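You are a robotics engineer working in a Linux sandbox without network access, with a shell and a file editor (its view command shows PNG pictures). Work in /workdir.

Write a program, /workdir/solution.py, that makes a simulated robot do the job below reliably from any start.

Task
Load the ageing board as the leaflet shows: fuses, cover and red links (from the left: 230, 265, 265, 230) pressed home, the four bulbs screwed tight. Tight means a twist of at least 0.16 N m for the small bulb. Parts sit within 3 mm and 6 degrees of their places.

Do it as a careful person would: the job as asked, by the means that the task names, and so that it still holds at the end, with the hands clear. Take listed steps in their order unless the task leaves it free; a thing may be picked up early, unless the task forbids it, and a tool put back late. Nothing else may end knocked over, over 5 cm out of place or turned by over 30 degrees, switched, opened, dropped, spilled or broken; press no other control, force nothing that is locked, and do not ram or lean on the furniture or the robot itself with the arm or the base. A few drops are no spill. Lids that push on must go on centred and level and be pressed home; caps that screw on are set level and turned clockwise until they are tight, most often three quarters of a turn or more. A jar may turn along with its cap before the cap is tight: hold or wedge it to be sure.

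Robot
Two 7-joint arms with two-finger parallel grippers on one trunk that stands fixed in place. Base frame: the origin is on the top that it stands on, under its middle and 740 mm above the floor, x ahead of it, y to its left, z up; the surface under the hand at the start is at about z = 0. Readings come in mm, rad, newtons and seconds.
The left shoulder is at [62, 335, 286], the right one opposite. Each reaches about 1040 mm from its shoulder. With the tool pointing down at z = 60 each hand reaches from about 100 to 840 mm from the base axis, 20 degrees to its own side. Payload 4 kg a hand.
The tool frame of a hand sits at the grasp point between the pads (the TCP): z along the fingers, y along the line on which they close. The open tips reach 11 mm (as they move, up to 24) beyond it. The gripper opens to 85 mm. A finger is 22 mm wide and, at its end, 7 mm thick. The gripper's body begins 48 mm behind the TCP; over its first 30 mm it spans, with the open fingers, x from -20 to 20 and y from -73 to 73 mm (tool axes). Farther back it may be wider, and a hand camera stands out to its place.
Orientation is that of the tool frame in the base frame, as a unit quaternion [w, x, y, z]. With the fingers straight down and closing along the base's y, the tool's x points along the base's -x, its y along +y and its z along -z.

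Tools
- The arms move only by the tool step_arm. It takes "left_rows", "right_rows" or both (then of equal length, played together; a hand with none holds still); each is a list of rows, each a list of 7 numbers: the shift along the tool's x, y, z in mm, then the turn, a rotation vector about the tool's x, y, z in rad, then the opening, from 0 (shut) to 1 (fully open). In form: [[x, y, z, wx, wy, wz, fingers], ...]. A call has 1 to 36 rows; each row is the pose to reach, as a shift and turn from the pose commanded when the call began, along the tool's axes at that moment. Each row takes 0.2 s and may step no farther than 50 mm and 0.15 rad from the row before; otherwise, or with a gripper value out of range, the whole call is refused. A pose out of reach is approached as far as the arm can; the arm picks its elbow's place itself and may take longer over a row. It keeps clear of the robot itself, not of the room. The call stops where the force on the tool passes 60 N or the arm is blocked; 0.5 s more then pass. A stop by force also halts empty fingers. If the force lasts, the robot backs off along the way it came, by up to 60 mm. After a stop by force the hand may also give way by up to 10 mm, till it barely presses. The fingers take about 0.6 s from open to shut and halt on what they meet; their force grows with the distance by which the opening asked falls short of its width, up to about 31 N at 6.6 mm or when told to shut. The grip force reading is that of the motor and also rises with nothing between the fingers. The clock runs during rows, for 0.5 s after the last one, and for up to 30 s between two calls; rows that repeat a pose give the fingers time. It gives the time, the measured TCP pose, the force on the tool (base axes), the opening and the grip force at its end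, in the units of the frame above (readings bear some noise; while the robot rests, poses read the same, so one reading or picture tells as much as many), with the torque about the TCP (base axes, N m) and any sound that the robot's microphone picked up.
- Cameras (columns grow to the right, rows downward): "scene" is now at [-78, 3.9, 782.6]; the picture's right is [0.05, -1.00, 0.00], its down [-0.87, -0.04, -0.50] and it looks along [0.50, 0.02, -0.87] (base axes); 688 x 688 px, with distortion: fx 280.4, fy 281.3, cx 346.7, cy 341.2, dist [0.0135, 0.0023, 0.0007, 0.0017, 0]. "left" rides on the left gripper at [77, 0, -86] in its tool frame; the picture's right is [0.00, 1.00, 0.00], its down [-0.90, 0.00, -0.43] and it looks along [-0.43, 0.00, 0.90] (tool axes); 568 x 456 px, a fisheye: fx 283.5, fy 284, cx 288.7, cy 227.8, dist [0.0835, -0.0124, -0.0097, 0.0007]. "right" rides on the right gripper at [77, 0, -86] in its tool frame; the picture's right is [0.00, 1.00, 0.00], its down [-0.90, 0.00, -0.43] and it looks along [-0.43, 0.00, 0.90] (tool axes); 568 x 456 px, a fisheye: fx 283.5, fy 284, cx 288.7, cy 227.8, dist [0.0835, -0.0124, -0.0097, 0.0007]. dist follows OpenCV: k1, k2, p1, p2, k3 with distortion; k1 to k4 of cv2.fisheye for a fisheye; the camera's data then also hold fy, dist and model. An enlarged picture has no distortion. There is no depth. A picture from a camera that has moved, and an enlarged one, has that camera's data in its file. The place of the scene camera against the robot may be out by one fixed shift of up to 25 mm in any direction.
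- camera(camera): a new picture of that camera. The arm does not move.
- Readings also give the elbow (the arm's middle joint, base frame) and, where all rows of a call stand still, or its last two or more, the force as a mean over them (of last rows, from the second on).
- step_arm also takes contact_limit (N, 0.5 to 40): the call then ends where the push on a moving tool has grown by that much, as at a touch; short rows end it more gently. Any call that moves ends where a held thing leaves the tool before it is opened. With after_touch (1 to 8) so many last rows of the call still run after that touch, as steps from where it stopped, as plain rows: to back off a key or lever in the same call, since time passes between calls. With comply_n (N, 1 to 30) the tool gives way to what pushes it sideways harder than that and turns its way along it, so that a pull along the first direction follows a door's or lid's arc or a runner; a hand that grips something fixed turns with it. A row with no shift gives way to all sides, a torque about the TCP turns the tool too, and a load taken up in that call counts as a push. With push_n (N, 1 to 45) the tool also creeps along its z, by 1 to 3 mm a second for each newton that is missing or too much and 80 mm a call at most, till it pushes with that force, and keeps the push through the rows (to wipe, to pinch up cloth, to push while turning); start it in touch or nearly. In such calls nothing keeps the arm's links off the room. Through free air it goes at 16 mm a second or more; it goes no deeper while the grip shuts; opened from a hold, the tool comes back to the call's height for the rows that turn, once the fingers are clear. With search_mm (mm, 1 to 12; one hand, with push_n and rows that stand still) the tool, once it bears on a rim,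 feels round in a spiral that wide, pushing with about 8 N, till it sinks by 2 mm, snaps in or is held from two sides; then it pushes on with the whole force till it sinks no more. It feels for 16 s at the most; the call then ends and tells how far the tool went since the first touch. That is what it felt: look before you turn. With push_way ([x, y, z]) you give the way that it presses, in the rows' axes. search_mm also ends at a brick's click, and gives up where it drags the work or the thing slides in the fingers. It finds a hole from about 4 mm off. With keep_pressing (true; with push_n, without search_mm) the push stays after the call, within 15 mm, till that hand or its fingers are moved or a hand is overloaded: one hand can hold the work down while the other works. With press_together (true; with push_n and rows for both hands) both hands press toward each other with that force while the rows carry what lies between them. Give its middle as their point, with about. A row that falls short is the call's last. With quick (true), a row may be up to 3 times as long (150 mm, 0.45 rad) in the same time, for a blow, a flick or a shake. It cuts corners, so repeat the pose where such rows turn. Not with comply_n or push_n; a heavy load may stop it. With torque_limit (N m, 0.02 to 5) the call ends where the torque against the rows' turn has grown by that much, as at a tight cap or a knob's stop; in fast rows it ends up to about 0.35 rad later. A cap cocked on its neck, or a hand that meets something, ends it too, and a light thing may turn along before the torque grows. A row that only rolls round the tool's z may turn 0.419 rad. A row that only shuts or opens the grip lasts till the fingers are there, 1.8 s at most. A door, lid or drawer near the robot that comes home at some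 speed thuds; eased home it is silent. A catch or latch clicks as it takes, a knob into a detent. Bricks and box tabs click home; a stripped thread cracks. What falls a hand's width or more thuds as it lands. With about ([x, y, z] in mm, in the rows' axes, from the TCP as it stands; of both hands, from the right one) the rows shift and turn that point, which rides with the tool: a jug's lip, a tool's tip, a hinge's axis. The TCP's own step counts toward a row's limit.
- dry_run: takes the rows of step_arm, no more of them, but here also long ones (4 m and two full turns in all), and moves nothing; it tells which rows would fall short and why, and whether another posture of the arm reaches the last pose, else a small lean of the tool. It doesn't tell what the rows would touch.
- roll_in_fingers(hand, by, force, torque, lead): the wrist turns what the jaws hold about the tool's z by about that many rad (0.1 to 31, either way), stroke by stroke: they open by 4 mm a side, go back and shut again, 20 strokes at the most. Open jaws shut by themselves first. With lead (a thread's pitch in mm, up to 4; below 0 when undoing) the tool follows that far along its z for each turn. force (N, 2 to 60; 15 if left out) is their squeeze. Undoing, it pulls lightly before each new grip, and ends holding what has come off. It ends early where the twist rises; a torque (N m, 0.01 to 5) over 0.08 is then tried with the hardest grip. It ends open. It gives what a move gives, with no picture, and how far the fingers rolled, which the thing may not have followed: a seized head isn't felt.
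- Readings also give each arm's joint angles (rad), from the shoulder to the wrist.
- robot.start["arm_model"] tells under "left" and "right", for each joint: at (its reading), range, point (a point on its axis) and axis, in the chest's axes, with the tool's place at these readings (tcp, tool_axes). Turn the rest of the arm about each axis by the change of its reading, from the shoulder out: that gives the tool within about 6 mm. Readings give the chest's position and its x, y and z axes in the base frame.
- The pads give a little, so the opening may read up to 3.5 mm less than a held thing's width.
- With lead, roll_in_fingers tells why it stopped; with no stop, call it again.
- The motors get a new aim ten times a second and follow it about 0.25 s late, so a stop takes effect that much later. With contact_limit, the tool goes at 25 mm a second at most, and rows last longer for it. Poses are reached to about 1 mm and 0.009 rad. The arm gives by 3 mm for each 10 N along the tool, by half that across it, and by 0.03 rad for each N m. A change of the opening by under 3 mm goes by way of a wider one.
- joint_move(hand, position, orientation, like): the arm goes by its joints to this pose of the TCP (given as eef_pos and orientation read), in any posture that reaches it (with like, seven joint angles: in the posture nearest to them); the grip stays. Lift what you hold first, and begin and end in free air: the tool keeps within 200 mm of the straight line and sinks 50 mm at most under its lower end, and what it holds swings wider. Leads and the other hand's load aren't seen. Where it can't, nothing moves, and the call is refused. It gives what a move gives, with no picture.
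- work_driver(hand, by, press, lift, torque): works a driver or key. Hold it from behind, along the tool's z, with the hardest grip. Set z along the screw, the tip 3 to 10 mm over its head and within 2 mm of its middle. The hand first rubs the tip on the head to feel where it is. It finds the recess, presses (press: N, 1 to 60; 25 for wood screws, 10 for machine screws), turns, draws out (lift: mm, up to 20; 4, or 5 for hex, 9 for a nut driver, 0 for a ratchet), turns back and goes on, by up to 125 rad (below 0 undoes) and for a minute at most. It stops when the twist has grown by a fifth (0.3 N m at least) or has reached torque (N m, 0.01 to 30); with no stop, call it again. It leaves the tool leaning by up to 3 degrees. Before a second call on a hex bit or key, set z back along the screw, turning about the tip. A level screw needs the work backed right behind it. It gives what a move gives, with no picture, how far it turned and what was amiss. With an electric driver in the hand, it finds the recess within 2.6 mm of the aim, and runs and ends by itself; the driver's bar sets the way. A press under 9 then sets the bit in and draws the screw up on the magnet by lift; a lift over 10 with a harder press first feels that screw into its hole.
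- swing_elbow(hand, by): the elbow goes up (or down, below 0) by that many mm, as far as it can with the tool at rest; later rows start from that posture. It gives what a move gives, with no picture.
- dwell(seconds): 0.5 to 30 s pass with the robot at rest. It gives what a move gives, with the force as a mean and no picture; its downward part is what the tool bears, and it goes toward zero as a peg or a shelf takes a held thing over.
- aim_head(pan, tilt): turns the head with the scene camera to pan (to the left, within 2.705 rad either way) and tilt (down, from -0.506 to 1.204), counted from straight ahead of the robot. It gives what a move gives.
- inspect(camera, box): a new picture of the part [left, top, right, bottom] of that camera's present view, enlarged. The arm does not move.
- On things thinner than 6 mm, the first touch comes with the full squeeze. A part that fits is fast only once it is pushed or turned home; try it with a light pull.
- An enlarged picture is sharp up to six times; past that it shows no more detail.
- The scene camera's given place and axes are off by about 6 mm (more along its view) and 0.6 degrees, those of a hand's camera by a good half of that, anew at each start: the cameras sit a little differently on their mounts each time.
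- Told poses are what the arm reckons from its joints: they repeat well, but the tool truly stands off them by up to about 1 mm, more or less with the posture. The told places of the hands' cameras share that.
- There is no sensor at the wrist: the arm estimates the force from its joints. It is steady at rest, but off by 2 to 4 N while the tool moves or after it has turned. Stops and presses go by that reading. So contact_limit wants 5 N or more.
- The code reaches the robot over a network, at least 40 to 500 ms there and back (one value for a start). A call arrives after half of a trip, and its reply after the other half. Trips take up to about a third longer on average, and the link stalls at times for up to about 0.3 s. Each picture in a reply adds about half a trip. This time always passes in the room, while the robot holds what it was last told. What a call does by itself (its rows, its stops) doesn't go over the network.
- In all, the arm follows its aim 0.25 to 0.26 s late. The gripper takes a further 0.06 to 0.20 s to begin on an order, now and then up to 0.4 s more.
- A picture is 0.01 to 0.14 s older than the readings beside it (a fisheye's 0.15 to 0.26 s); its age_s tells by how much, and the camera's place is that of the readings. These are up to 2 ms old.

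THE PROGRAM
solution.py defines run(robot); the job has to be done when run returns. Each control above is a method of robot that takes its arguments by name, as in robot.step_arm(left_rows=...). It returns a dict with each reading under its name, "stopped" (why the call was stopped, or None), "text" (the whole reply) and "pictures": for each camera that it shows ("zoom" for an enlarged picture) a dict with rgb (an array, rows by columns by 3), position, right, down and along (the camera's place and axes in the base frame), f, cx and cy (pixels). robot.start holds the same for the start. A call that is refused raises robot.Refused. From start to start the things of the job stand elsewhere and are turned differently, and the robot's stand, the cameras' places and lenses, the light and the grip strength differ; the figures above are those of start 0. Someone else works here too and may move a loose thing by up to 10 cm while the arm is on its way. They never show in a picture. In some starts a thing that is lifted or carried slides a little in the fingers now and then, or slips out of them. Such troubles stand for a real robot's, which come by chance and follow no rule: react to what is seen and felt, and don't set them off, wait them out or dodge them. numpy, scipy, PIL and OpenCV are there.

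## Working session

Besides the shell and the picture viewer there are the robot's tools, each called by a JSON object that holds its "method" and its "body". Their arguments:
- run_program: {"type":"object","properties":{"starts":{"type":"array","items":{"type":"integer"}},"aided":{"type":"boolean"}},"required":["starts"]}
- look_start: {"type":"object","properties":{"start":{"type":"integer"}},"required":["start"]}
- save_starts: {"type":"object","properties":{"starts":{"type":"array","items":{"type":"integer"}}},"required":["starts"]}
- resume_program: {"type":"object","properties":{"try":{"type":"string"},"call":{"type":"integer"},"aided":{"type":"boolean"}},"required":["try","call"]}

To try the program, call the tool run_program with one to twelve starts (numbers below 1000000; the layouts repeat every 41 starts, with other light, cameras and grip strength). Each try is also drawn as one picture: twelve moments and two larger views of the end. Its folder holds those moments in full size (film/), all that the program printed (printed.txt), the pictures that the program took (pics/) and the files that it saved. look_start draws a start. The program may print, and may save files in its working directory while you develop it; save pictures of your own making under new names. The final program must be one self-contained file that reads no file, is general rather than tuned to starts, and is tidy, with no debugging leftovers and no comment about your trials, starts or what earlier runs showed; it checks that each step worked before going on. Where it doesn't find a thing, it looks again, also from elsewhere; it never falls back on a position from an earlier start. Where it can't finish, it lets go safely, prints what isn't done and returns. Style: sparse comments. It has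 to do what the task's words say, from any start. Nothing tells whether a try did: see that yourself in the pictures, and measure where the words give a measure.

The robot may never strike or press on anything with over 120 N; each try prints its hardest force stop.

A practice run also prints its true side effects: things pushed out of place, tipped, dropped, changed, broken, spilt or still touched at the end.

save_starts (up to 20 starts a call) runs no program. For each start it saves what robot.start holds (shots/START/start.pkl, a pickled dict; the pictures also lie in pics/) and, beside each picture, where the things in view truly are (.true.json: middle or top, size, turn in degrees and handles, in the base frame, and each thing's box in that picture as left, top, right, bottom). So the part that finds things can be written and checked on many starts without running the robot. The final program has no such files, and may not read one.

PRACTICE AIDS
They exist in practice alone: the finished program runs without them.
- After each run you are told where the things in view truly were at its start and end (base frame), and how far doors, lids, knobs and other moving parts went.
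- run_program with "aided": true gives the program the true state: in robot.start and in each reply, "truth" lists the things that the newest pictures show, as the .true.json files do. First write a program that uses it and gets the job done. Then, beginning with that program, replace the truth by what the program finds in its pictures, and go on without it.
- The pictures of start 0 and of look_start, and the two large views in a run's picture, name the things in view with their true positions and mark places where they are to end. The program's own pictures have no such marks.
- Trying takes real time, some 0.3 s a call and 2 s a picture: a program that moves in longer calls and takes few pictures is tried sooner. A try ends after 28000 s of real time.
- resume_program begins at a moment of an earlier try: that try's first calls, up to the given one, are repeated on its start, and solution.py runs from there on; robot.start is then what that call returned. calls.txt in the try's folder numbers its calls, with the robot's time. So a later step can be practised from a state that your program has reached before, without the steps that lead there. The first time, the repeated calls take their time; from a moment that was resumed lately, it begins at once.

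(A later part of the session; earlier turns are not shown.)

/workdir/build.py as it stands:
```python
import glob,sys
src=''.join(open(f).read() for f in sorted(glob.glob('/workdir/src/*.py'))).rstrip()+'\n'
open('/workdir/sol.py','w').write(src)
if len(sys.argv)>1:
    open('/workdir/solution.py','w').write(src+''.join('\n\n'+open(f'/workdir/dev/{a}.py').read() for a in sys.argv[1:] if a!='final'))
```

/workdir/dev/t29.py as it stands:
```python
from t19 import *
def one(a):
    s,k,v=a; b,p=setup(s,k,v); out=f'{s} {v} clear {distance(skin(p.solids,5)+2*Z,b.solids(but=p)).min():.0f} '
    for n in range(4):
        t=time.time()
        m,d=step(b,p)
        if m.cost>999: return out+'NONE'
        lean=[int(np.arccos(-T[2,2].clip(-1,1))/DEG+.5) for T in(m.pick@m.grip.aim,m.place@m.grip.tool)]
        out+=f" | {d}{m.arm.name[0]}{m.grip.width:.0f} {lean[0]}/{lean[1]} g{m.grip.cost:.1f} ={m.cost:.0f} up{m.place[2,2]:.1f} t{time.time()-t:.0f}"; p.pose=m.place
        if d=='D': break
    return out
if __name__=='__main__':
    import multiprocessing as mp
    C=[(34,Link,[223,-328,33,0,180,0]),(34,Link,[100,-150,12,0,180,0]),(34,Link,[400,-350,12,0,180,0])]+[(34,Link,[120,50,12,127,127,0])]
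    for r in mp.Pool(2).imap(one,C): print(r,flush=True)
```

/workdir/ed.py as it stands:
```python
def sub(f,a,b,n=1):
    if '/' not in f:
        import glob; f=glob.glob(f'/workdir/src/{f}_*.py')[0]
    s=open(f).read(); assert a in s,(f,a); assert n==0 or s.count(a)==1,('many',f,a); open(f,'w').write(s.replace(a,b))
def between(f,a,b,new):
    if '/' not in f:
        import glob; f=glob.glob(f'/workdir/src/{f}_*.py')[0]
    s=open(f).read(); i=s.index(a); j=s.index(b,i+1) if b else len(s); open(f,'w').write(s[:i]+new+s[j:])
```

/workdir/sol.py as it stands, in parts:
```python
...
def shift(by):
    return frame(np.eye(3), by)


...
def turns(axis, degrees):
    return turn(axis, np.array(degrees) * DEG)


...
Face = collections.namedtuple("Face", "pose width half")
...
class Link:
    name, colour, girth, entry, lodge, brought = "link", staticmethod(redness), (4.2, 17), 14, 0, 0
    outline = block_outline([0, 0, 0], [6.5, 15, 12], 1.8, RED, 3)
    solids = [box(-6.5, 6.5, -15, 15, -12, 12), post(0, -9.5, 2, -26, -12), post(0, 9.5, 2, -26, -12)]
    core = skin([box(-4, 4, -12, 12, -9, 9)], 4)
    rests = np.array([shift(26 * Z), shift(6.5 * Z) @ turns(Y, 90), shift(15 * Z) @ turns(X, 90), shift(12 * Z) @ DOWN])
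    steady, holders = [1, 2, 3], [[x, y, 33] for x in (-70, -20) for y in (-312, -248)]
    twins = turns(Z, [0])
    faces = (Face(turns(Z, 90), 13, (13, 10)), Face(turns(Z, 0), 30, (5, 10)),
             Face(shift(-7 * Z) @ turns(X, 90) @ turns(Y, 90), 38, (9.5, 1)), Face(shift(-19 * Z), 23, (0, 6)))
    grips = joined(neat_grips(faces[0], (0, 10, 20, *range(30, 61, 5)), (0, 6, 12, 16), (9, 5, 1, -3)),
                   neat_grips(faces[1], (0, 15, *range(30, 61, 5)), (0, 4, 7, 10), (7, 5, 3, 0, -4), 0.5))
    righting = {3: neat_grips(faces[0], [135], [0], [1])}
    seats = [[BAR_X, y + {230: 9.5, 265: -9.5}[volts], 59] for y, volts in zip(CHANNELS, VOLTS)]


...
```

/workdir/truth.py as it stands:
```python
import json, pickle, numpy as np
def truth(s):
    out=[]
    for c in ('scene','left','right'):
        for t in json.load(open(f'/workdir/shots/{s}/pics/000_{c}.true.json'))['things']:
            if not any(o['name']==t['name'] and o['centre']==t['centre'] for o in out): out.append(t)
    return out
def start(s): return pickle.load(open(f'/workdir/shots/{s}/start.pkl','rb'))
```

```bash
cd /workdir && cat src/a_core.py src/f_arm.py
```

```text
"""Loads the ageing board: fuses, cover, links, bulbs.

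Lengths are in mm and poses are 4 x 4 matrices in the base frame. Parts are found by fitting
their outlines in several pictures; grips and paths are chosen against a model of the bench.
"""
import collections
import contextlib
import functools
import itertools
import time

import cv2
import numpy as np
from scipy.spatial.transform import Rotation

X, Y, Z = np.eye(3)
DEG = np.pi / 180


class Setback(Exception):
    """A step did not work; the part is looked for and tried again."""


# ---------------------------------------------------------------- geometry

def norm(v):
    return np.linalg.norm(v, axis=-1)


def unit(v):
    v = np.asarray(v, float)
    return v / np.maximum(norm(v), 1e-9)[..., None]


def dot(a, b):
    return (a * b).sum(-1)


def wrap(angle):
    return (angle + np.pi) % (2 * np.pi) - np.pi


def ramp(x, low, high):
    return np.clip((x - low) / (high - low), 0, 1)


def barred(condition):
    return np.where(condition, np.inf, 0)


def heading(angle):
    return np.stack([np.cos(angle), np.sin(angle), np.zeros_like(angle)], -1)


def frame(axes, origin=(0, 0, 0)):
    origin = np.asarray(origin, float)
    T = np.zeros(np.broadcast_shapes(axes.shape[:-2], origin.shape[:-1]) + (4, 4))
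    T[..., :3, :3], T[..., :3, 3], T[..., 3, 3] = axes, origin, 1
    return T


def shift(by):
    return frame(np.eye(3), by)


def above(T, height):
    return shift(height * Z) @ T


def turn(axis, angle=1.0):
    v = np.asarray(axis, float) * np.asarray(angle, float)[..., None]
    return frame(Rotation.from_rotvec(v.reshape(-1, 3)).as_matrix().reshape(v.shape + (3,)))


def turn_of(T):
    return Rotation.from_matrix(T[..., :3, :3]).as_rotvec()


def swing(a, b):
    """The smallest turn that takes direction a to direction b."""
    return turn(unit(np.cross(a, b) + 1e-8 * X), np.arccos(np.clip(dot(a, b), -1, 1)))


def pos(T):
    return T[..., :3, 3]


def inv(T):
    back = np.swapaxes(T[..., :3, :3], -1, -2)
    return frame(back, -(back @ T[..., :3, 3:])[..., 0])


def rotate(T, vectors):
    return vectors @ np.swapaxes(T[..., :3, :3], -1, -2)


def apply(T, points):
    points = np.asarray(points, float)
    return rotate(T, points) + (pos(T) if points.ndim == 1 else pos(T)[..., None, :])


def twist(v):
    return shift(v[:3]) @ turn(v[3:])


DOWN = turn(Y, np.pi)


# A solid is a row: its pose, three half sizes and a radius that rounds it about its z.

def solid(T, half, radius=0):
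    return np.r_[T.ravel(), half, radius]


def box(x0, x1, y0, y1, z0, z1):
    low, high = np.array([x0, y0, z0]), np.array([x1, y1, z1])
    return solid(shift((low + high) / 2), abs(high - low) / 2)


def post(x, y, radius, z0, z1):
    return solid(shift([x, y, (z0 + z1) / 2]), [0, 0, abs(z1 - z0) / 2], radius)


def rod(a, b, radius):
    return solid(shift((a + b) / 2) @ swing(Z, unit(b - a)), [0, 0, norm(b - a) / 2 + radius], radius)


def placed(T, solids):
    solids = np.array(solids).reshape(-1, 20)
    solids[:, :16] = (T @ solids[:, :16].reshape(-1, 4, 4)).reshape(-1, 16)
    return solids


def distance(points, solids, far=60.0):
    """Signed distance from points to the nearest solid, cut off at far."""
    flat = np.ascontiguousarray(np.reshape(points, (-1, 3)).T, np.float32)
    best = np.full(flat.shape[1], far, np.float32)
    if not best.size:
        return best.reshape(np.shape(points)[:-1])
    low, high = flat.min(1), flat.max(1)
    for row in solids:
        T, half, radius = row[:16].reshape(4, 4), row[16:19], row[19]
        span = abs(T[:3, :3]) @ (half + [radius, radius, 0]) + far
        if (pos(T) - span > high).any() or (pos(T) + span < low).any():
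            continue
        near = np.flatnonzero((abs(flat - np.float32(pos(T))[:, None]) < np.float32(span)[:, None]).all(0))
        q = abs(T[:3, :3].T @ (flat[:, near] - T[:3, 3:])) - half[:, None]
        side = np.hypot(*np.maximum(q[:2], 0)) + np.minimum(q[:2].max(0), 0) - radius
        d = np.hypot(np.maximum(side, 0), np.maximum(q[2], 0)) + np.minimum(np.maximum(side, q[2]), 0)
        best[near] = np.minimum(best[near], d)
    return best.reshape(np.shape(points)[:-1])


def hidden(points, eye, solids, skip=2.5):
    """Which points have a solid between them and the eye."""
    ray = eye - points
    length = norm(ray)
    ray = ray / length[:, None]
    blocked = np.zeros(len(points), bool)
    for row in solids:
        T, half, radius = row[:16].reshape(4, 4), row[16:19], row[19]
        start, way = (points - pos(T)) @ T[:3, :3], ray @ T[:3, :3] + 1e-9
        edge = np.sign(way) * (half + [radius, radius, 0])
        enter, leave = ((-edge - start) / way).max(1), ((edge - start) / way).min(1)
        if radius:
            a, b = dot(way[:, :2], way[:, :2]), dot(way[:, :2], start[:, :2])
            root = np.sqrt(np.maximum(b * b - a * (dot(start[:, :2], start[:, :2]) - radius ** 2), 0))
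            enter, leave = np.maximum(enter, (-b - root) / a), np.minimum(leave, (-b + root) / a)
        blocked |= np.maximum(enter, skip) < np.minimum(leave, length - 30)
    return blocked


def skin(solids, step):
    """Points on the surface of solids, about step apart."""
    points = []
    for row in solids:
        T, half, radius = row[:16].reshape(4, 4), row[16:19], row[19]
        ticks = [np.linspace(-h, h, int(np.ceil(2 * h / step)) + 1) for h in half]
        if radius:
            ring = radius * heading(np.linspace(0, 2 * np.pi, max(12, int(6.3 * radius / step)), endpoint=False))
            own = (ring + ticks[2][:, None, None] * Z).reshape(-1, 3)
            own = np.vstack([own, half[2] * Z, -half[2] * Z])
        else:
            own = np.stack(np.meshgrid(*ticks), -1).reshape(-1, 3)
            own = own[(abs(own) > half - 1e-6).any(1)]
        points.append(apply(T, own))
    return np.vstack(points)


# ---------------------------------------------------------------- arms

UPPER_ARM, FOREARM, WRIST = 420.8, 314.3, 309.5
WIDE = 85.3
GIVE = 0.4  # mm by which the arm yields to a newton


def cheapest(costs, extra, limit=240, batch=16, patience=np.inf):
    """Index and amount of the lowest costs + extra(indices), with as few calls of extra as may be."""
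    order, best, since = np.argsort(costs)[:limit], (None, np.inf), np.inf
    for first in range(0, len(order), batch):
        some = order[first:first + batch]
        some = some[costs[some] < best[1]]
        if not len(some) or first > since + patience:
            break
        totals = costs[some] + extra(some)
        if totals.min() < best[1]:
            best, since = (some[totals.argmin()], totals.min()), first
    return best


def angle_between(A, B):
    return np.arccos(np.clip(((A[..., :3, :3] * B[..., :3, :3]).sum((-1, -2)) - 1) / 2, -1, 1))


@functools.lru_cache(None)
def hand_skin(gap):
    """Points on the hand, and the room that each is to keep."""
    groups = [(skin(pads(gap), 4.5), 0), (skin(knuckles(gap), 9), 1), (skin(HAND, 24), 5)]
    return np.vstack([points for points, _ in groups]), np.concatenate([[room] * len(points) for points, room in groups])


class Robot:
    """The robot's controls, with its latest readings and what it has heard."""

    def __init__(self, robot):
        self.robot, self.start, self.readings, self.heard = robot, robot.start, dict(robot.start), ""

    def call(self, control, **arguments):
        try:
            reply = getattr(self.robot, control)(**arguments)
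        except self.robot.Refused as refusal:
            raise Setback(f"{control} was refused: {refusal}")
        self.readings.update(reply)
        self.heard += reply.get("heard") or ""
        return reply

    def picture(self, camera, wide=None, target=None, span=None):
        """A new picture: the whole view, or span mm around a target of the view wide."""
        if target is None:
            return self.call("camera", camera=camera)["pictures"][camera]
        half = int(np.clip(span / 2 / wide.grain(target), 50, 200))
        u, v = np.clip(wide.project(target), half, wide.size - half).astype(int).tolist()
        return self.call("inspect", camera=camera, box=[u - half, v - half, u + half, v + half])["pictures"]["zoom"]


class Arm:
    def __init__(self, robot, name):
        self.robot, self.name, self.side = robot, name, 1 if name == "left" else -1
        joints = robot.start["arm_model"][name]["point"]
        self.shoulder = np.add(robot.start["chest position"], [*joints[0][:2], joints[1][2]])
        self.lens = robot.start["pictures"][name]
        self.mount, self.mount_error = inv(self.pose) @ told_pose(self.lens), np.zeros(6)
        self.calibrated, self.blue, self.opening, self.balks = False, 1, WIDE, []

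    def reading(self, what):
        return self.robot.readings[f"{self.name}_{what}"]

    @property
    def pose(self):
        return frame(Rotation.from_quat(np.roll(self.reading("orientation"), -1)).as_matrix(), self.reading("eef_pos"))

    @property
    def gap(self):
        return self.reading("finger_gap")

    def polar(self, T):
        """Bearing and radius of the wrist about the base, height of the TCP, lean (two numbers) and spin."""
        wrist = pos(T) - WRIST * T[..., :3, 2] - self.shoulder
        bearing = np.arctan2(wrist[..., 1], wrist[..., 0])
        own = turn(Z, -bearing) @ T
        lean = swing(-Z, own[..., :3, 2])
        upright = inv(lean) @ own
        return np.stack([bearing, norm(wrist[..., :2]), pos(T)[..., 2], *turn_of(lean).T[:2],
                         np.arctan2(upright[..., 1, 0], upright[..., 0, 0])], -1)

    def from_polar(self, c):
        bearing, radius, height, a, b, spin = np.asarray(c, float).T
        T = turn(Z, bearing) @ turn(np.stack([a, b, 0 * a], -1)) @ turn(Z, spin + np.pi) @ DOWN
        T[..., :3, 3] = self.shoulder + radius[..., None] * heading(bearing) + WRIST * T[..., :3, 2]
        T[..., 2, 3] = height
        return T

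    @property
    def polar_now(self):
        c, roll = self.polar(self.pose), -self.side * self.reading("joint angles")[6]
        if abs(c[5]) > 2:
            c[5] = roll + wrap(c[5] - roll)
        return c

    def posture(self, T):
        """Elbow and wrist for tool poses, with the elbow high."""
        wrist = pos(T) - WRIST * T[..., :3, 2]
        way, span = unit(wrist - self.shoulder), norm(wrist - self.shoulder)[..., None]
        along = np.clip((UPPER_ARM ** 2 - FOREARM ** 2 + span ** 2) / (2 * span), 0, UPPER_ARM)
        return self.shoulder + along * way + np.sqrt(UPPER_ARM ** 2 - along ** 2) * unit(Z - way * way[..., 2:]), wrist

    def strain(self, T):
        """How awkward tool poses are for the arm; infinite out of reach."""
        elbow, wrist = self.posture(T)
        bearing, _, _, a, b, spin = self.polar(T).T
        span, fore, tool = norm(wrist - self.shoulder), unit(wrist - elbow), T[..., :3, 2]
        bend = np.arccos(np.clip(dot(fore, tool), -1, 1))
        across = np.cross(Z, heading(bearing))
        hinge = np.cross(fore, tool)
        back = dot(hinge, across)
        hinge = hinge + 0.35 * across
        roll = np.arctan2(dot(hinge, T[..., :3, 0]), -dot(hinge, T[..., :3, 1]))
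        roll = np.maximum(abs(spin), abs(roll))
        forward, inward = dot(elbow - self.shoulder, heading(bearing)) / UPPER_ARM, -self.side * bearing
        cost = (3 * ramp(span, 310, 255) + 2 * ramp(span, 640, 715) + 4 * ramp(roll, 1.2, 2.6) ** 2.5 + ramp(bend, 1.5, 1.9)
                + 3 * ramp(back, 0.35, 0.05) + 1.5 * np.hypot(a, b) + 2 * ramp(inward, 1.2, 2) + 3 * ramp(forward, 0.3, 0.03))
        cost = cost + barred((span < 255) | (span > 715) | (forward < 0.03) | (roll > 2.6) | (bend > 1.9) | (back < 0.05)
                             | (inward > 1.7) | (inward < -2.5))
        return cost + sum(5 * ((norm(pos(T) - pos(balk)) < 50) & (angle_between(T, balk) < 0.25)) for balk in self.balks)

    def effort(self, T):
        change = abs(self.polar(T) - self.polar_now)
        return np.maximum(change[..., 3:].sum(-1), norm(pos(T) - pos(self.pose)) / 330)

    def column(self):
        x, y, z = self.shoulder
        return [post(x, y, 48, 0, z - 70), post(x, y, 72, z - 70, z + 50)]

    def limbs(self, T=None):
        elbow, T = (np.array(self.reading("elbow")), self.pose) if T is None else (self.posture(T)[0], T)
        return [rod(self.shoulder, elbow, 62), rod(elbow, apply(T, -WRIST * Z), 55), *placed(T, HAND),
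                *placed(T @ inv(self.pose), self.fingers())]

    def fingers(self):
        gap = min(self.gap, WIDE)
        return placed(self.pose, pads(gap) + knuckles(gap) + HAND[:1])

    def room(self, T, gap, solids, load=(), far=25):
        """For tool poses, the least spare room between solids and the hand, its load or the forearm."""
        points, kept = hand_skin(round(gap))
        room = (distance(apply(T, points), solids, far + 8) - kept).min(-1)
        if len(load):
            room = np.minimum(room, distance(apply(T, load), solids, far).min(-1))
        return np.minimum(room, self.elbow_room(T, solids, far))

    def elbow_room(self, T, solids, far):
        return distance(np.linspace(*self.posture(T), 8, axis=-2), solids, far + 65).min(-1) - 65

    def rows(self, poses):
        steps = inv(self.pose) @ poses
        return np.c_[pos(steps), turn_of(steps), np.full(len(steps), min(self.opening / WIDE, 1))].tolist()

    def send(self, rows, **options):
        reply = self.robot.call("step_arm", **{f"{self.name}_rows": rows}, **options)
        if "left the tool" in (reply["stopped"] or ""):
            raise Setback("it slipped out of the fingers")
        return reply

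    def follow(self, poses, **options):
        """Moves through close-set poses, with a soft start and end. Gives the last reply."""
        length = np.r_[0, np.cumsum(np.maximum(norm(np.diff(pos(poses), axis=0)) / 44, angle_between(poses[1:], poses[:-1]) / 0.135))]
        count = int(length[-1]) + 3
        pace = np.minimum(1, np.minimum(np.arange(count) + 1, count - np.arange(count)) / 3 + 0.01)
        left = poses[np.minimum(np.searchsorted(length, np.cumsum(pace) / pace.sum() * length[-1]), len(poses) - 1)]
        left[-1] = poses[-1]
        while True:
            count = min(36, (np.maximum.accumulate(angle_between(left, self.pose)) < 2.7).sum())
            reply = self.send(self.rows(left[:count]), **options)
            short = norm(pos(left[count - 1]) - pos(self.pose)) > 10 or angle_between(left[count - 1], self.pose) > 0.06
            if short and not reply["stopped"] and "out of reach" in reply["text"]:
                self.balks.append(poses[-1])
                raise Setback("the arm fell short")
            left = left[count - 1:]
            if reply["stopped"] or len(left) == 1:
                return reply

    def glide(self, goal, **options):
        """Moves in a straight line. Gives why it was stopped, if it was."""
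        step, share = inv(self.pose) @ goal, np.linspace(0, 1, 400)[:, None]
        return self.follow(self.pose @ shift(share * pos(step)) @ turn(share * turn_of(step)), **options)["stopped"]

    def settle(self, goal, exact=None):
        """Corrects the pose till it is close to the goal, and closer still along the direction exact."""
        for _ in range(2 if exact is None else 7):
            off = pos(goal) - pos(self.pose)
            if norm(off) < 0.9 and angle_between(goal, self.pose) < 0.015 and (exact is None or abs(dot(off, exact)) < 0.35):
                return
            self.glide(goal)

    def ease(self, goal, force):
        """Moves gently till it touches. Gives how far from the goal that was."""
        for limit in (force, force + 3):
            if norm(pos(goal) - pos(self.pose)) > 1.5 and not self.glide(goal, contact_limit=limit):
                break
        return norm(pos(goal) - pos(self.pose))

    def travel(self, goal, solids, load=()):
        """Moves round the base to a goal, on the lowest way that clears the solids."""
        if self.twisted:
            self.untwist()
        start, end, ways = self.polar_now, self.polar(goal), []
        heights = 0, 110, 150, 190, 240, 300, 360, 420, 480
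        for height, step, radius, upright, swerve in itertools.product(heights, (0, 150, 500), (0, 340, 450), (False, True), (0, 0.7)):
            corners = np.array([start, start, start, end, end, end])
            corners[1:5, 2] = np.maximum(corners[1:5, 2], np.minimum(height, [step, height, height, step]))
            corners[2:4, 0] += np.clip((end[0] - start[0]) / 2, -swerve, swerve) * np.array([1, -1])
            if radius:
                corners[2:4, 1] = radius
            if upright:
                corners[2:4, 3:5] = 0
            ways.append(corners)

        def poses(corners, count):
            return self.from_polar(np.linspace(corners[:-1], corners[1:], count, axis=1).reshape(-1, 6))

        def crowding(indices):
            way = poses(ways[indices[0]], 60)
            gone = np.r_[0, np.cumsum(norm(np.diff(pos(way), axis=0)) + 120 * angle_between(way[1:], way[:-1]))]
            some = np.unique(gone // 18, return_index=True)[1]
            wanted = np.minimum(20, np.minimum(ends[0] + 0.25 * gone, ends[1] + 0.25 * (gone[-1] - gone)) - 3)
            return np.array([60 * max((wanted[some] - self.room(way[some], self.gap, solids, load)).max(), 0)])

        ends = self.room(np.array([self.pose, goal]), self.gap, solids, load)
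        lengths = norm(np.diff(ways, axis=1) * [400, 1, 1, 300, 300, 300]).sum(1)
        lengths += 60 * np.minimum(self.strain(self.from_polar(np.vstack(ways))), 25).reshape(-1, 6).sum(1)
        if norm((pos(goal) - pos(self.pose))[:2]) > 100:  # stay over things that may have been moved
            lengths += 3 * np.maximum(150 - np.array(ways)[:, 1:5, 2], 0).sum(1)
        index, cost = cheapest(lengths, crowding, len(ways), 1)
        if cost - lengths[index] > 60 * 20:
            self.balks.append(goal)
            raise Setback("there is no clear way")
        stopped = self.follow(poses(ways[index], 1500))["stopped"]
        if stopped:
            self.balks.append(goal)
            raise Setback(stopped)
        if self.sag > 50:
            self.robot.call("swing_elbow", hand=self.name, by=float(self.sag))

    @property
    def sag(self):
        return self.posture(self.pose)[0][2] - self.reading("elbow")[2]

    @property
    def twisted(self):
        joints = self.reading("joint angles")
        return self.sag > 90 or joints[1] < -0.05 or max(abs(joints[2]), abs(joints[4])) > 2 or joints[5] < -0.2

    def untwist(self):
        """Rises and returns by the joints to the posture with a high elbow."""
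        with contextlib.suppress(Setback):
            self.glide(above(self.pose, max(370 - pos(self.pose)[2], 0)))
        bearing = self.side * float(np.clip(self.side * self.polar(self.pose)[0], -0.3, 2))
        rest = self.from_polar([bearing, 400, 400, 0, 0, 0])
        self.robot.call("joint_move", hand=self.name, position=pos(rest).tolist(), like=[-self.side * bearing, 0.3, 0, 1.3, 0, 1.5, 0],
                        orientation=np.roll(Rotation.from_matrix(rest[:3, :3]).as_quat(), 1).tolist())

    def grip(self, opening):
        if opening != self.opening:
            self.opening, bearing = opening, np.clip(self.reading("contact_force")[2] - 3, 0, 30)
            self.send(self.rows(above(self.pose, GIVE * bearing)[None]))

    def press(self, force, **options):
        """Pushes straight down with a force."""
        way = (-self.pose[2, :3]).tolist()
        return self.send(self.rows(self.pose[None]) * 8, push_n=force, push_way=way, **options)

    def camera(self, tool, error=None):
        return tool @ self.mount @ twist(self.mount_error if error is None else error)

    def look(self, target=None, span=None):
        time.sleep(0.5)  # pictures lag behind the readings
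        picture = self.robot.picture(self.name, View(self.lens, self.camera(self.pose), []), target, span)
        tool = frame((told_pose(picture) @ inv(self.mount))[:3, :3], pos(self.pose))
        return View(picture, self.camera(tool), self.fingers(), self.blue, tool)
```

```bash
cd /workdir && cat src/g_bench.py; cat dev/t19.py; nproc
```

```text
# ---------------------------------------------------------------- the bench

LEANS = np.vstack([np.eye(4)[None], *[turn(compass(8), a * DEG) for a in (15, 30, 45)]])
POSTURES = (LEANS[:, None] @ turn(Z, np.arange(16) * np.pi / 8) @ DOWN).reshape(-1, 4, 4)
SIGHTS = unit([[a, b, 1] for a in (0, -0.22, -0.45) for b in (-0.4, 0, 0.4)])


class Bench:
    """What is known of the bench, and the looking that finds it out."""

    def __init__(self, robot):
        self.robot = robot
        self.arms = [Arm(robot, "left"), Arm(robot, "right")]
        self.trunk = [*MAST, *self.arms[0].column(), *self.arms[1].column()]
        self.active, self.rig, self.leaflet = self.arms[1], None, None
        self.scene_lens, self.scene_error, self.scene_blue = robot.start["pictures"]["scene"], np.eye(4), 1
        self.loose, self.seated, self.unseen, self.ghosts = [], [], [], []

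    def fixtures(self):
        solids = self.trunk[:]
        for pose, shape in ((self.rig, RIG + SURROUNDS), (self.leaflet, LEAFLET)):
            if pose is not None:
                solids.extend(placed(pose, shape))
        return solids + [s for part in self.seated for s in part.solids]

    def solids(self, arm=None, but=None):
        parts = [s for part in self.loose if part is not but for s in part.solids]
        return self.fixtures() + parts + (self.other(arm).limbs() if arm else [])

    def vacant(self, kind):
        taken = [apply(inv(self.rig), pos(part.pose)) for part in self.seated if part.kind is kind]
        return [seat for seat in kind.seats if all(norm(seat - other) > 15 for other in taken)]

    def count(self, kind):
        return sum(part.kind is kind for part in self.loose)

    def other(self, arm):
        return self.arms[arm is self.arms[0]]

    def rest(self, arm):
        rests = arm.from_polar([[bearing * arm.side, 450, 370, 0, 0, 0] for bearing in np.linspace(0.3, 2.1, 19)])
        if self.rig is not None:
            rests = rests[np.minimum.accumulate(distance(pos(rests), placed(self.rig, SIDE_WALL), 200)) > 150]
        return rests[-1]

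    def park(self, arm):
        if norm(pos(self.rest(arm)) - pos(arm.pose)) > 60:
            arm.travel(self.rest(arm), self.solids(arm))

    def obstacles(self, arm, but):
        """The solids that an arm has to mind once the other is parked."""
        other = self.other(arm)
        return self.solids(but=but) + other.limbs(self.rest(other))

    def take_turn(self, arm):
        """Clears the bench for one arm, and makes its camera fit to measure with."""
        self.park(self.other(arm))
        self.active = arm
        if not arm.calibrated:
            self.calibrate(arm)

    def scene(self, target=None, span=None):
        picture = self.robot.picture("scene", View(self.scene_lens, self.scene_error @ told_pose(self.scene_lens), []), target, span)
        return View(picture, self.scene_error @ told_pose(picture), [s for arm in self.arms for s in arm.limbs()], self.scene_blue)

    def viewpoint(self, arm, target, away, solids, earlier=(), slant=0.38, spin=None):
        """The best tool pose from which the camera sees a target, from another side than in the earlier views."""
        sights = rotate(POSTURES, SIGHTS)
        places = target - away * sights - rotate(POSTURES, pos(arm.mount))[:, None]
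        poses, sights = frame(POSTURES[:, None, :3, :3], places).reshape(-1, 4, 4), sights.reshape(-1, 3)
        ring = target + 12 * compass(8) + 3 * Z

        def hindrance(some):
            room = arm.room(poses[some], WIDE, solids)
            return barred(room < 8) + ramp(room, 25, 8) + [8 * hidden(ring, target - away * sights[k], solids).mean() for k in some]

        costs = arm.strain(poses) + 0.5 * arm.effort(poses) + 4 * abs(norm(sights[:, :2]) - slant)
        costs += sum(12 * np.maximum(0.72 - norm(sights - unit(target - view.eye)), 0) for view in earlier)
        if spin is not None:
            costs += 6 * abs(arm.polar(poses)[:, 5] - spin)
        index, _ = cheapest(costs, hindrance, limit=640)
        if index is None:
            raise Setback("the camera cannot be brought there")
        return poses[index]

    def calibrate(self, arm):
        """Finds the rig's pose and the camera's true place on the hand from three views."""
        spots = apply(self.rig, [[0, y, 45] for y in (-200, -100, 0, 60)])
        target = spots[(abs(norm(spots - arm.shoulder) - 520) + [150, 50, 0, 20]).argmin()]
        views, rigs = [], []
        for spin in (-1.4, 0, 1.4):
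            solids = self.solids(arm) + [*placed(self.rig, box(-300, 300, -500, 600, 0, 95))]
            arm.travel(self.viewpoint(arm, target, 250, solids, views, spin=spin * arm.side), solids)
            view = arm.look(target, 300)
            rig, agree = sight_rig(view, rigs[-1] if rigs else self.rig, self.trunk)
            if agree > 0.4:
                views, rigs, self.rig = views + [view], rigs + [rig], level(rig)
        if len(views) < 2:
            raise Setback("the board is not seen by the hand's camera")
        self.rig, arm.mount_error = align(arm, views, rigs)
        arm.calibrated, arm.blue = True, np.median([white_balance([view], rig) for view, rig in zip(views, rigs)])

    def find_rig(self):
        """The rig's pose as the scene camera sees it, with a wide and a close view."""
        pan, tilt = self.robot.start["head pan, tilt"]
        for aside in (0.4, -0.4, 0):
            wide = self.scene()
            self.scene_lens = wide.picture
            for guess in rig_guesses(wide, self.trunk)[:14]:
                view = self.scene(apply(guess, -80 * Y), 620)
                seen, agree = sight_rig(view, guess, self.trunk)
                if agree > 0.55:
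                    return seen, wide, view
            self.robot.call("aim_head", pan=pan + aside, tilt=tilt)
        raise Setback("the board is not seen")

    def orient(self):
        """Finds the rig and the leaflet, and ties the scene camera to the arms."""
        self.arms[0].glide(above(self.arms[0].pose, 370 - pos(self.arms[0].pose)[2]))
        self.park(self.arms[0])
        seen, wide, view = self.find_rig()
        self.scene_blue = white_balance([view], seen)
        self.rig, self.leaflet = level(seen), find_leaflet(wide, seen, self.fixtures())[0]
        self.take_turn(min(self.arms, key=lambda arm: norm(apply(self.rig, -280 * Y) - arm.shoulder)))
        self.scene_error = self.rig @ inv(seen) @ self.scene_error
        self.leaflet = level(self.rig @ inv(seen) @ self.leaflet)

    def record(self, views, around=None):
        """Brings the list of loose parts up to date with views of one place. Gives the parts found."""
        def wanted(kind, view, point):
            foot = view.at_height(view.project(point), 0) if kind is Bulb else point
            decoys = SOCKETS + CLIPS if kind is Cover else SOCKETS if kind is Bulb and around is None else []
            decoys = [*placed(self.rig, decoys), *placed(self.leaflet, LEAFLET[:1]),
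                      *(part.solids[0] for part in self.seated if part.kind is kind)]
            x, y, _ = apply(inv(self.rig), point)
            return (self.vacant(kind) and point[0] > -35 and x < 410 and -600 < y < 680
                    and (around is None or norm((point - around)[:2]) < 140) and not hidden(foot[None], view.eye, decoys)[0])

        def disproved(part):
            faint = part.kind is Bulb and part.agree < 0.8
            return any(distance(pos(part.pose), ghost.solids, 99) < (80 if faint and ghost.agree < 0.8 else 5)
                       for ghost in self.ghosts if ghost.kind is part.kind)

        found = [part for part in detect(views, self.fixtures(), wanted) if part.sure or not disproved(part)]
        solids = self.fixtures() + [s for part in found for s in part.solids]
        for old in self.loose[:]:
            same = [part for part in found if part.kind is old.kind and distance(pos(old.pose), part.solids) < (3 if old.sure else 8)]
            if same and not same[0].sure and (old.sure or old.agree > same[0].agree):
                found.remove(same[0])
            elif same or any(filling(old.kind, old.pose, view, solids, old.kind is Bulb and paleness) < 0.15 for view in views):
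                self.loose.remove(old)
        ranked = sorted(self.loose + found, key=lambda part: -part.agree - part.sure)
        self.loose = [part for kind in KINDS for rank, part in enumerate(p for p in ranked if p.kind is kind)
                      if rank < len(self.vacant(kind)) + (part.agree > 0.85 or kind is Fuse)]
        return found

    def inspect(self, point, away, span, earlier=(), slant=0.38, but=None):
        """A view of a point from a hand, by the arm that is better placed."""
        first, second = sorted(self.arms, key=lambda arm: abs(norm((point - arm.shoulder)[:2]) - 430) - 130 * (arm is self.active))
        for arm in (first, second):
            try:
                pose = self.viewpoint(arm, point, away, self.obstacles(arm, but), earlier, slant)
                break
            except Setback:
                if arm is second:
                    raise
        self.take_turn(arm)
        arm.travel(pose, self.solids(arm))
        arm.grip(WIDE)
        return arm.look(point, span)

    def examine(self, part):
        """Measures a part and its neighbours from two sides, or three where doubt is left."""
        point, views = pos(part.pose), []
        for slant in (0.38, 0.38, 0.2):
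            views.append(self.inspect(point, 225, 250, views, slant, part))
            if len(views) > 1:
                self.loose = [other for other in self.loose if other is not part]
                found = [other for other in self.record(views, point) if other.kind is part.kind]
                part = min(found, key=lambda other: norm(pos(other.pose) - point), default=part)
                if part.sure and part.agree > 0.8:
                    return
        if part not in self.loose:
            self.ghosts.append(part)

    def survey(self):
        """Looks over the whole bench with the scene camera."""
        for arm in self.arms:
            self.park(arm)
        leaflet, agree = find_leaflet(self.scene(), self.rig, self.trunk)
        if agree[0] > 0.5:
            self.leaflet = level(leaflet)
        self.unseen = self.ground()
        for x, y in itertools.product((-110, 110), (-300, 20, 340)):
            self.sweep(self.scene(apply(self.rig, [x, y, 0]), 500))

    def ground(self):
        points = apply(self.rig, np.mgrid[-330:331:30, -510:661:30, 9:42:32].reshape(3, -1).T)
        free = distance(points, self.fixtures()).reshape(-1, 2) > 2
        return points[np.c_[free[:, 0], free[:, 1] & ~free[:, 0]].ravel()]

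    def sweep(self, view):
        self.record([view])
        self.unseen = self.unseen[~view.sees(self.unseen, self.solids())]

    def hunt(self, enough, looks):
        """Looks with the hands' cameras where most is still unseen, till enough() holds."""
        for _ in range(looks):
            if enough():
                return
            if not len(self.unseen):
                self.unseen, self.ghosts = self.ground(), []
            spot = self.unseen[(ramp(norm(self.unseen[:, None] - self.unseen), 170, 60)).sum(1).argmax()]
            self.unseen = self.unseen[norm(self.unseen - spot) > 70]
            try:
                self.sweep(self.inspect(spot + 30 * Z, 290, 380, slant=0))
            except Setback as why:
                print(f"could not look at {spot.round()}: {why}")


from t7 import *
CASES={'a':(20,Link,[265.1,-307.7,12.5,26.2,87.2,-26.2]),'b':(25,Link,[354.7,-275.3,18.8,-89.7,33.3,67.7]),'c':(34,Link,[21.7,-237.6,26,0,0,89.1]),
 'd':(34,Link,[253,-215,64.5,0,90,0]),'e':(33,Fuse,[167.2,308.8,5.2,0,0,118.1]),'f':(25,Fuse,[482,-409,5.2,0,0,92])}
def setup(s,k,v):
    class Q: start=start(s)
    b=Job(Robot(Q)); world(s,b)
    for kk in KINDS[:KINDS.index(k)]: b.seated+=[Part(kk,b.rig@shift(x)) for x in kk.seats]
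    b.loose=[p for p in b.loose if KINDS.index(p.kind)>KINDS.index(k)]
    p=Part(k,twist(np.r_[v[:3],np.array(v[3:])*DEG]),1,True); b.loose.append(p); return b,p
def one(a):
    c,seed=a; b,p=setup(*CASES[c]); b.random=np.random.default_rng(seed); t=time.time(); m=b.plan_staging(p)
    if m.cost>999: return f'{c}:NONE t{time.time()-t:.0f}'
    lean=[int(np.arccos(-T[2,2].clip(-1,1))/DEG+.5) for T in(m.pick@m.grip.aim,m.place@m.grip.tool)]
    return f"{c}:{m.arm.name[0]}{m.grip.width:.0f} {lean[0]}/{lean[1]} g{m.grip.cost:.1f} ={m.cost:.0f} t{time.time()-t:.0f}"
if __name__=='__main__':
    import multiprocessing as mp
    for c in sys.argv[1]: print(' | '.join(mp.Pool(2).map(one,[(c,i) for i in range(int(sys.argv[2]))],1)),flush=True)
2
```

```bash
cd /workdir && python3 build.py && timeout 280 python3 dev/t29.py; cat > e_tmp.py <<'E'
from ed import *
sub('e','''    faces = (Face(turns(Z, 90), 13, (13, 10)), Face(turns(Z, 0), 30, (5, 10)),
             Face(shift(-7 * Z) @ turns(X, 90) @ turns(Y, 90), 38, (9.5, 1)), Face(shift(-19 * Z), 23, (0, 6)))''','''    faces = (Face(turns(Z, 90), 13, (13, 10)), Face(turns(Z, 0), 30, (5, 10)),
             Face(shift(-7 * Z) @ turns(X, 90) @ turns(Y, 90), 38, (9.5, 1)))''')
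E
cp -r src keep/src_021b; python3 e_tmp.py; python3 build.py; echo; timeout 280 python3 dev/t29.py
```

```text
34 [223, -328, 33, 0, 180, 0] clear 2  | Sr13 54/36 g1.2 =12 up0.0 t23 | Dl13 45/45 g0.3 =6 up1.0 t2
34 [100, -150, 12, 0, 180, 0] clear 2  | Sl30 0/0 g1.1 =29 up-1.0 t21 | Sl13 37/53 g1.0 =17 up0.0 t26 | Hr13 35/55 g0.9 =6 up1.0 t3 | Dl13 10/10 g0.0 =1 up1.0 t0
34 [400, -350, 12, 0, 180, 0] clear 2  | Sl13 38/52 g1.5 =16 up0.0 t23 | Dr13 40/50 g0.9 =4 up1.0 t0
34 [120, 50, 12, 127, 127, 0] clear 2  | Sl23 3/2 g1.5 =29 up-1.0 t24 | Sl13 37/53 g1.0 =17 up0.0 t25 | Hr13 35/55 g0.9 =6 up1.0 t1 | Dl13 10/10 g0.0 =1 up1.0 t0

34 [223, -328, 33, 0, 180, 0] clear 2  | Sr13 54/36 g1.2 =12 up0.0 t23 | Dl13 45/45 g0.3 =6 up1.0 t3
34 [100, -150, 12, 0, 180, 0] clear 2  | Sl13 1/1 g1.0 =29 up-1.0 t22 | Sl13 38/52 g1.1 =12 up0.0 t25 | Dr13 40/50 g0.9 =4 up1.0 t0
34 [400, -350, 12, 0, 180, 0] clear 2  | Sl13 43/47 g1.6 =12 up0.0 t25 | Dr13 40/50 g0.9 =4 up1.0 t0
34 [120, 50, 12, 127, 127, 0] clear 2  | Sr30 10/10 g1.1 =30 up-1.0 t27 | Sl13 38/52 g1.1 =12 up0.0 t25 | Dr13 40/50 g0.9 =4 up1.0 t0
```

```bash
cd /workdir && timeout 500 python3 dev/t19.py abcd 2; cat dev/t7.py | head -60; cat dev/log.py dev/full.py
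```

```text
a:r30 24/23 g3.8 =16 t23 | a:r30 30/30 g3.3 =16 t21
b:r38 28/36 g1.4 =8 t27 | b:r38 30/33 g1.5 =8 t25
c:l13 54/36 g3.3 =16 t16 | c:r13 48/43 g4.3 =17 t20
d:l30 1/1 g1.2 =11 t21 | d:l38 0/0 g1.1 =11 t23
from t5 import *
import sol,json
from truth import truth
def rig_of(s):
    S=start(s)
    class Q: start=S
    b=Bench(Robot(Q)); p=S['pictures']['scene']; v=View(p,told_pose(p),[]); hs=[View(S['pictures'][c],told_pose(S['pictures'][c]),[]) for c in('left','right')]
    P=shift([[x,y,0] for x in(245,295) for y in range(-180,621,50)])
    return pos(P[likeness(RIG_OUTLINE,P,[v]+hs,9).argmax()]).tolist()
def world(s,b):
    b.rig=shift(RIGS[s]); b.leaflet=b.rig@shift([280,0,0])
    for t in truth(s):
        k=kind_of(t['name']); T=shift(t['centre'])@turn(Z,(t.get('yaw',0)+90)*DEG)
        if 'leaflet' in t['name']: b.leaflet=level(T)
        if not k: continue
        if k is Link and t['tilt']>20: T=T@turn(Y,np.pi/2)
        if k is Bulb and t['tilt']>5:
            c=[shift(t['centre'])@turn(Z,a*DEG)@turn(X,t['tilt']*DEG) for a in (range(0,360,5) if abs(t['tilt']-90)>3 else [s*70])]
            T=max(c,key=lambda T:distance(skin(placed(T@shift(18.5*Z),k.solids),6),b.fixtures()[8:]).min().clip(None,0)-.1*abs(distance(skin(placed(T@shift(18.5*Z),k.solids[:2]),6),b.fixtures()[8:]).min()))
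        b.loose.append(Part(k,T@shift(-MID[k]*Z),1,True))
def step(b,p):
    k=p.kind; m=b.plan_seating(p)
    if m.cost>5 and k.holders: m=b.plan_seating(p,k.holders)
    if m.cost>7:
        m2=b.plan_staging(p)
        if m2.cost+2<m.cost: return m2,'S'
    return m,'N' if m.cost>999 else 'H' if k is Link and pos(m.place)[2]<40 else 'D'
def one(s):
    class Q: start=start(s)
    b=Job(Robot(Q)); world(s,b); out=f'{s} {RIGS[s][:2]}: '; tm=0
    for k in KINDS:
        for p in sorted([p for p in b.loose if p.kind is k],key=lambda p:p.pose[2,2]>.8):
            o=f'{k.name[0]}{pos(p.pose)[:2].astype(int).tolist()}'; d='N'
            for n in range(4 if os.environ.get('K',k.name[0])==k.name[0] else 0):
                t0=time.time(); m,d=step(b,p); tm=max(tm,time.time()-t0)
                if d=='N': o+=' NONE'; break
                lean=[int(np.arccos(-T[2,2].clip(-1,1))/DEG+.5) for T in(m.pick@m.grip.aim,m.place@m.grip.tool)]
                o+=f" {d}{m.arm.name[0]}{m.grip.width:.0f}:{lean[0]}/{lean[1]}={m.cost:.0f}"; p.pose=m.place
                if d=='D': break
            if '=' in o and (n or m.cost>7) or 'NONE' in o: out+=o+'; '
            b.loose.remove(p); p.pose=above(m.place,-k.brought) if d=='D' else b.rig@shift(b.vacant(k)[0]); b.seated.append(p)
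    sc=[round(min(a.strain(b.rig@shift(x)@Bulb.twins@Bulb.grips[0].tool).min() for a in b.arms)) for x in Bulb.seats]
    return out+f' t{tm:.0f} '+(str(sc) if max(sc)>1 else '')
if not os.path.exists('rigs.json'): json.dump([rig_of(s) for s in range(41)],open('rigs.json','w'))
RIGS=np.array(json.load(open('rigs.json'))).astype(int).tolist()
if __name__=='__main__':
    import multiprocessing as mp
    for r in mp.Pool(2).imap(one,list(map(int,sys.argv[1:])) or range(41)): print(r,flush=True)
import pickle, time, traceback
np.set_printoptions(suppress=True, precision=2, linewidth=200)
LOG = dict(calls=[], views=[], notes=[], truth=[])
def note(*a):
    LOG['notes'].append(f"[{len(LOG['calls'])} v{len(LOG['views'])-1}] " + ' '.join(str(x) for x in a))
_call = Robot.call
def call(self, control, **k):
    r = _call(self, control, **k)
    LOG['calls'].append(dict(name=control, args={a: (len(b), b[-1]) if 'rows' in a else b for a, b in k.items()},
        r={a: b for a, b in r.items() if a not in ('pictures', 'text')}, cpu=time.process_time(), wall=time.time()))
    if control == 'roll_in_fingers' or 'search_mm' in k: LOG['calls'][-1]['text'] = r['text']
    if control == 'swing_elbow': note('SWING', k)
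    return r
Robot.call = call
def logged(f):
    def g(self, *a, **k):
        v = f(self, *a, **k); v.n = len(LOG['views'])
        LOG['views'].append(dict(picture={a: b for a, b in v.picture.items() if a != 'rgb'}, jpg=cv2.imencode('.jpg', v.picture['rgb'], [1, 97, cv2.IMWRITE_JPEG_SAMPLING_FACTOR, 0x111111])[1],
            pose=v.pose, screens=v.screens, tool=v.tool, blue=v.blue, call=len(LOG['calls']), cam=getattr(self, 'name', 'scene')))
        return v
    return g
Arm.look = logged(Arm.look); Bench.scene = logged(Bench.scene)
def spy(name, show):
    f = globals()[name]
    def g(*a, **k):
        r = f(*a, **k); note(name, show(r)); return r
    globals()[name] = g
def six(T): return np.r_[pos(T), turn_of(T) / DEG].round(1).tolist()
spy('sight_rig', lambda r: (six(r[0]), round(float(r[1]), 2)))
spy('align', lambda r: (six(r[0]), (r[1] * [1, 1, 1, 1e3, 1e3, 1e3]).round(1).tolist())); spy('find_leaflet', lambda r: (six(r[0]), r[1]))
def guarded(main):
    def run(robot):
        t = time.time(); LOG['start'] = {a: b for a, b in robot.start.items() if a != 'pictures'}
        try: main(robot)
        except Exception: note('CRASH', traceback.format_exc()[-700:])
        note('wall', round(time.time() - t), 'cpu', round(time.process_time()))
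        pickle.dump(LOG, open('out.pkl', 'wb')); open('notes.txt', 'w').write('\n'.join(LOG['notes']) + '\n')
    return run
def mspy(cls, name, show=None, pre=None):
    f = getattr(cls, name)
    def g(self, *a, **k):
        if pre: note(name + '>', pre(self, *a, **k))
        r = f(self, *a, **k)
        if show and 'pose' not in k: note(name, show(self, r, *a))
        return r
    setattr(cls, name, g)
def pstr(p): return f"{p.kind.name}{six(p.pose)} {p.agree:.2f}{'S' if p.sure else ''}"
def lean(T): return int(np.arccos(np.clip(-T[2, 2], -1, 1)) / DEG + .5)
mspy(Bench, 'record', lambda s, r, *a: '; '.join(pstr(p) for p in r))
mspy(Bench, 'examine', pre=lambda s, p: pstr(p))
mspy(Job, 'pick', lambda s, r, p, m: f"gap {m.arm.gap} {pstr(p)} hold {six(s.hold)}", lambda s, p, m: pstr(p))
mspy(Job, 'sight_hold', lambda s, r, a: f"{six(s.hold)} gap {a.gap} mount {pos(a.mount).round(2)}")
mspy(Job, 'sight_board', lambda s, r, *a: six(inv(s.rig) @ r))
for n in ('centre', 'press_home', 'screw', 'confirm', 'recover', 'put_down', 'survey', 'release'):
    if hasattr(Job, n): mspy(Job, n, pre=lambda *a, **k: '')
mspy(Arm, 'ease', lambda s, r, *a: f"short {r:.1f} at {pos(s.pose)} F {s.reading('contact_force')}")
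mspy(Arm, 'press', lambda s, r, *a: f"{a} at {pos(s.pose)} F {s.reading('contact_force')} {r.get('heard')} {r['stopped']}")
for n in ('plan_seating', 'plan_staging'): mspy(Job, n, lambda s, m, p, *a: m.cost < 999 and f"{m.arm.name} cost {m.cost:.1f} g{m.grip.cost:.1f} w{m.grip.width} open {m.opening} lean {lean(m.pick @ m.grip.aim)},{lean(m.place @ m.grip.tool)} to {pos(m.place).round()}")
_fit = fit
import sys
def fit(edges, guess, *a, **k):
    r = _fit(edges, guess, *a, **k); f = sys._getframe(1); who = f.f_code.co_name
    if who.startswith('<'): who = f.f_back.f_code.co_name
    if who in ('approach', 'sits', 'sight_hold', 'sight_board'): note('  fit', who, (pos(r[0]) - pos(guess)).round(1), round(angle_between(r[0], guess) / DEG, 1), r[1])
    return r
_print = print
def print(*a):
    note('PRINT', *a); _print(*a)
    if sum('PRINT' in n for n in LOG['notes']) > MAXFAIL: raise RuntimeError('too many setbacks')
MAXFAIL, MAXWALL = 14, 4200
_call2 = Robot.call
def call2(self, *a, **k):
    if LOG['calls'] and LOG['calls'][-1]['wall'] - LOG['calls'][0]['wall'] > MAXWALL: raise RuntimeError('too long')
    return _call2(self, *a, **k)
Robot.call = call2
mspy(Arm, 'untwist', pre=lambda s: s.reading('joint angles'))
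_travel = Arm.travel
def travel(self, goal, solids, load=()):
    try: _travel(self, goal, solids, load)
    except Setback as e:
        LOG.setdefault('ways', []).append((self.name, len(LOG['calls']), goal, solids, load)); note('TRAVEL', e, six(goal)); raise
Arm.travel = travel
run = guarded(run)
```

```bash
cd /workdir && cp -r src keep/src_022 && python3 build.py final && cmp sol.py solution.py && wc solution.py && grep -n "open(\|pickle\|LOG\|truth" solution.py; python3 -m pyflakes solution.py 2>&1 | head; df -h /workdir | tail -1
```

```text
 1915 12240 96045 solution.py
python3.13: No module named pyflakes
/dev/vda        252G  8.9G   73G  11% /
```

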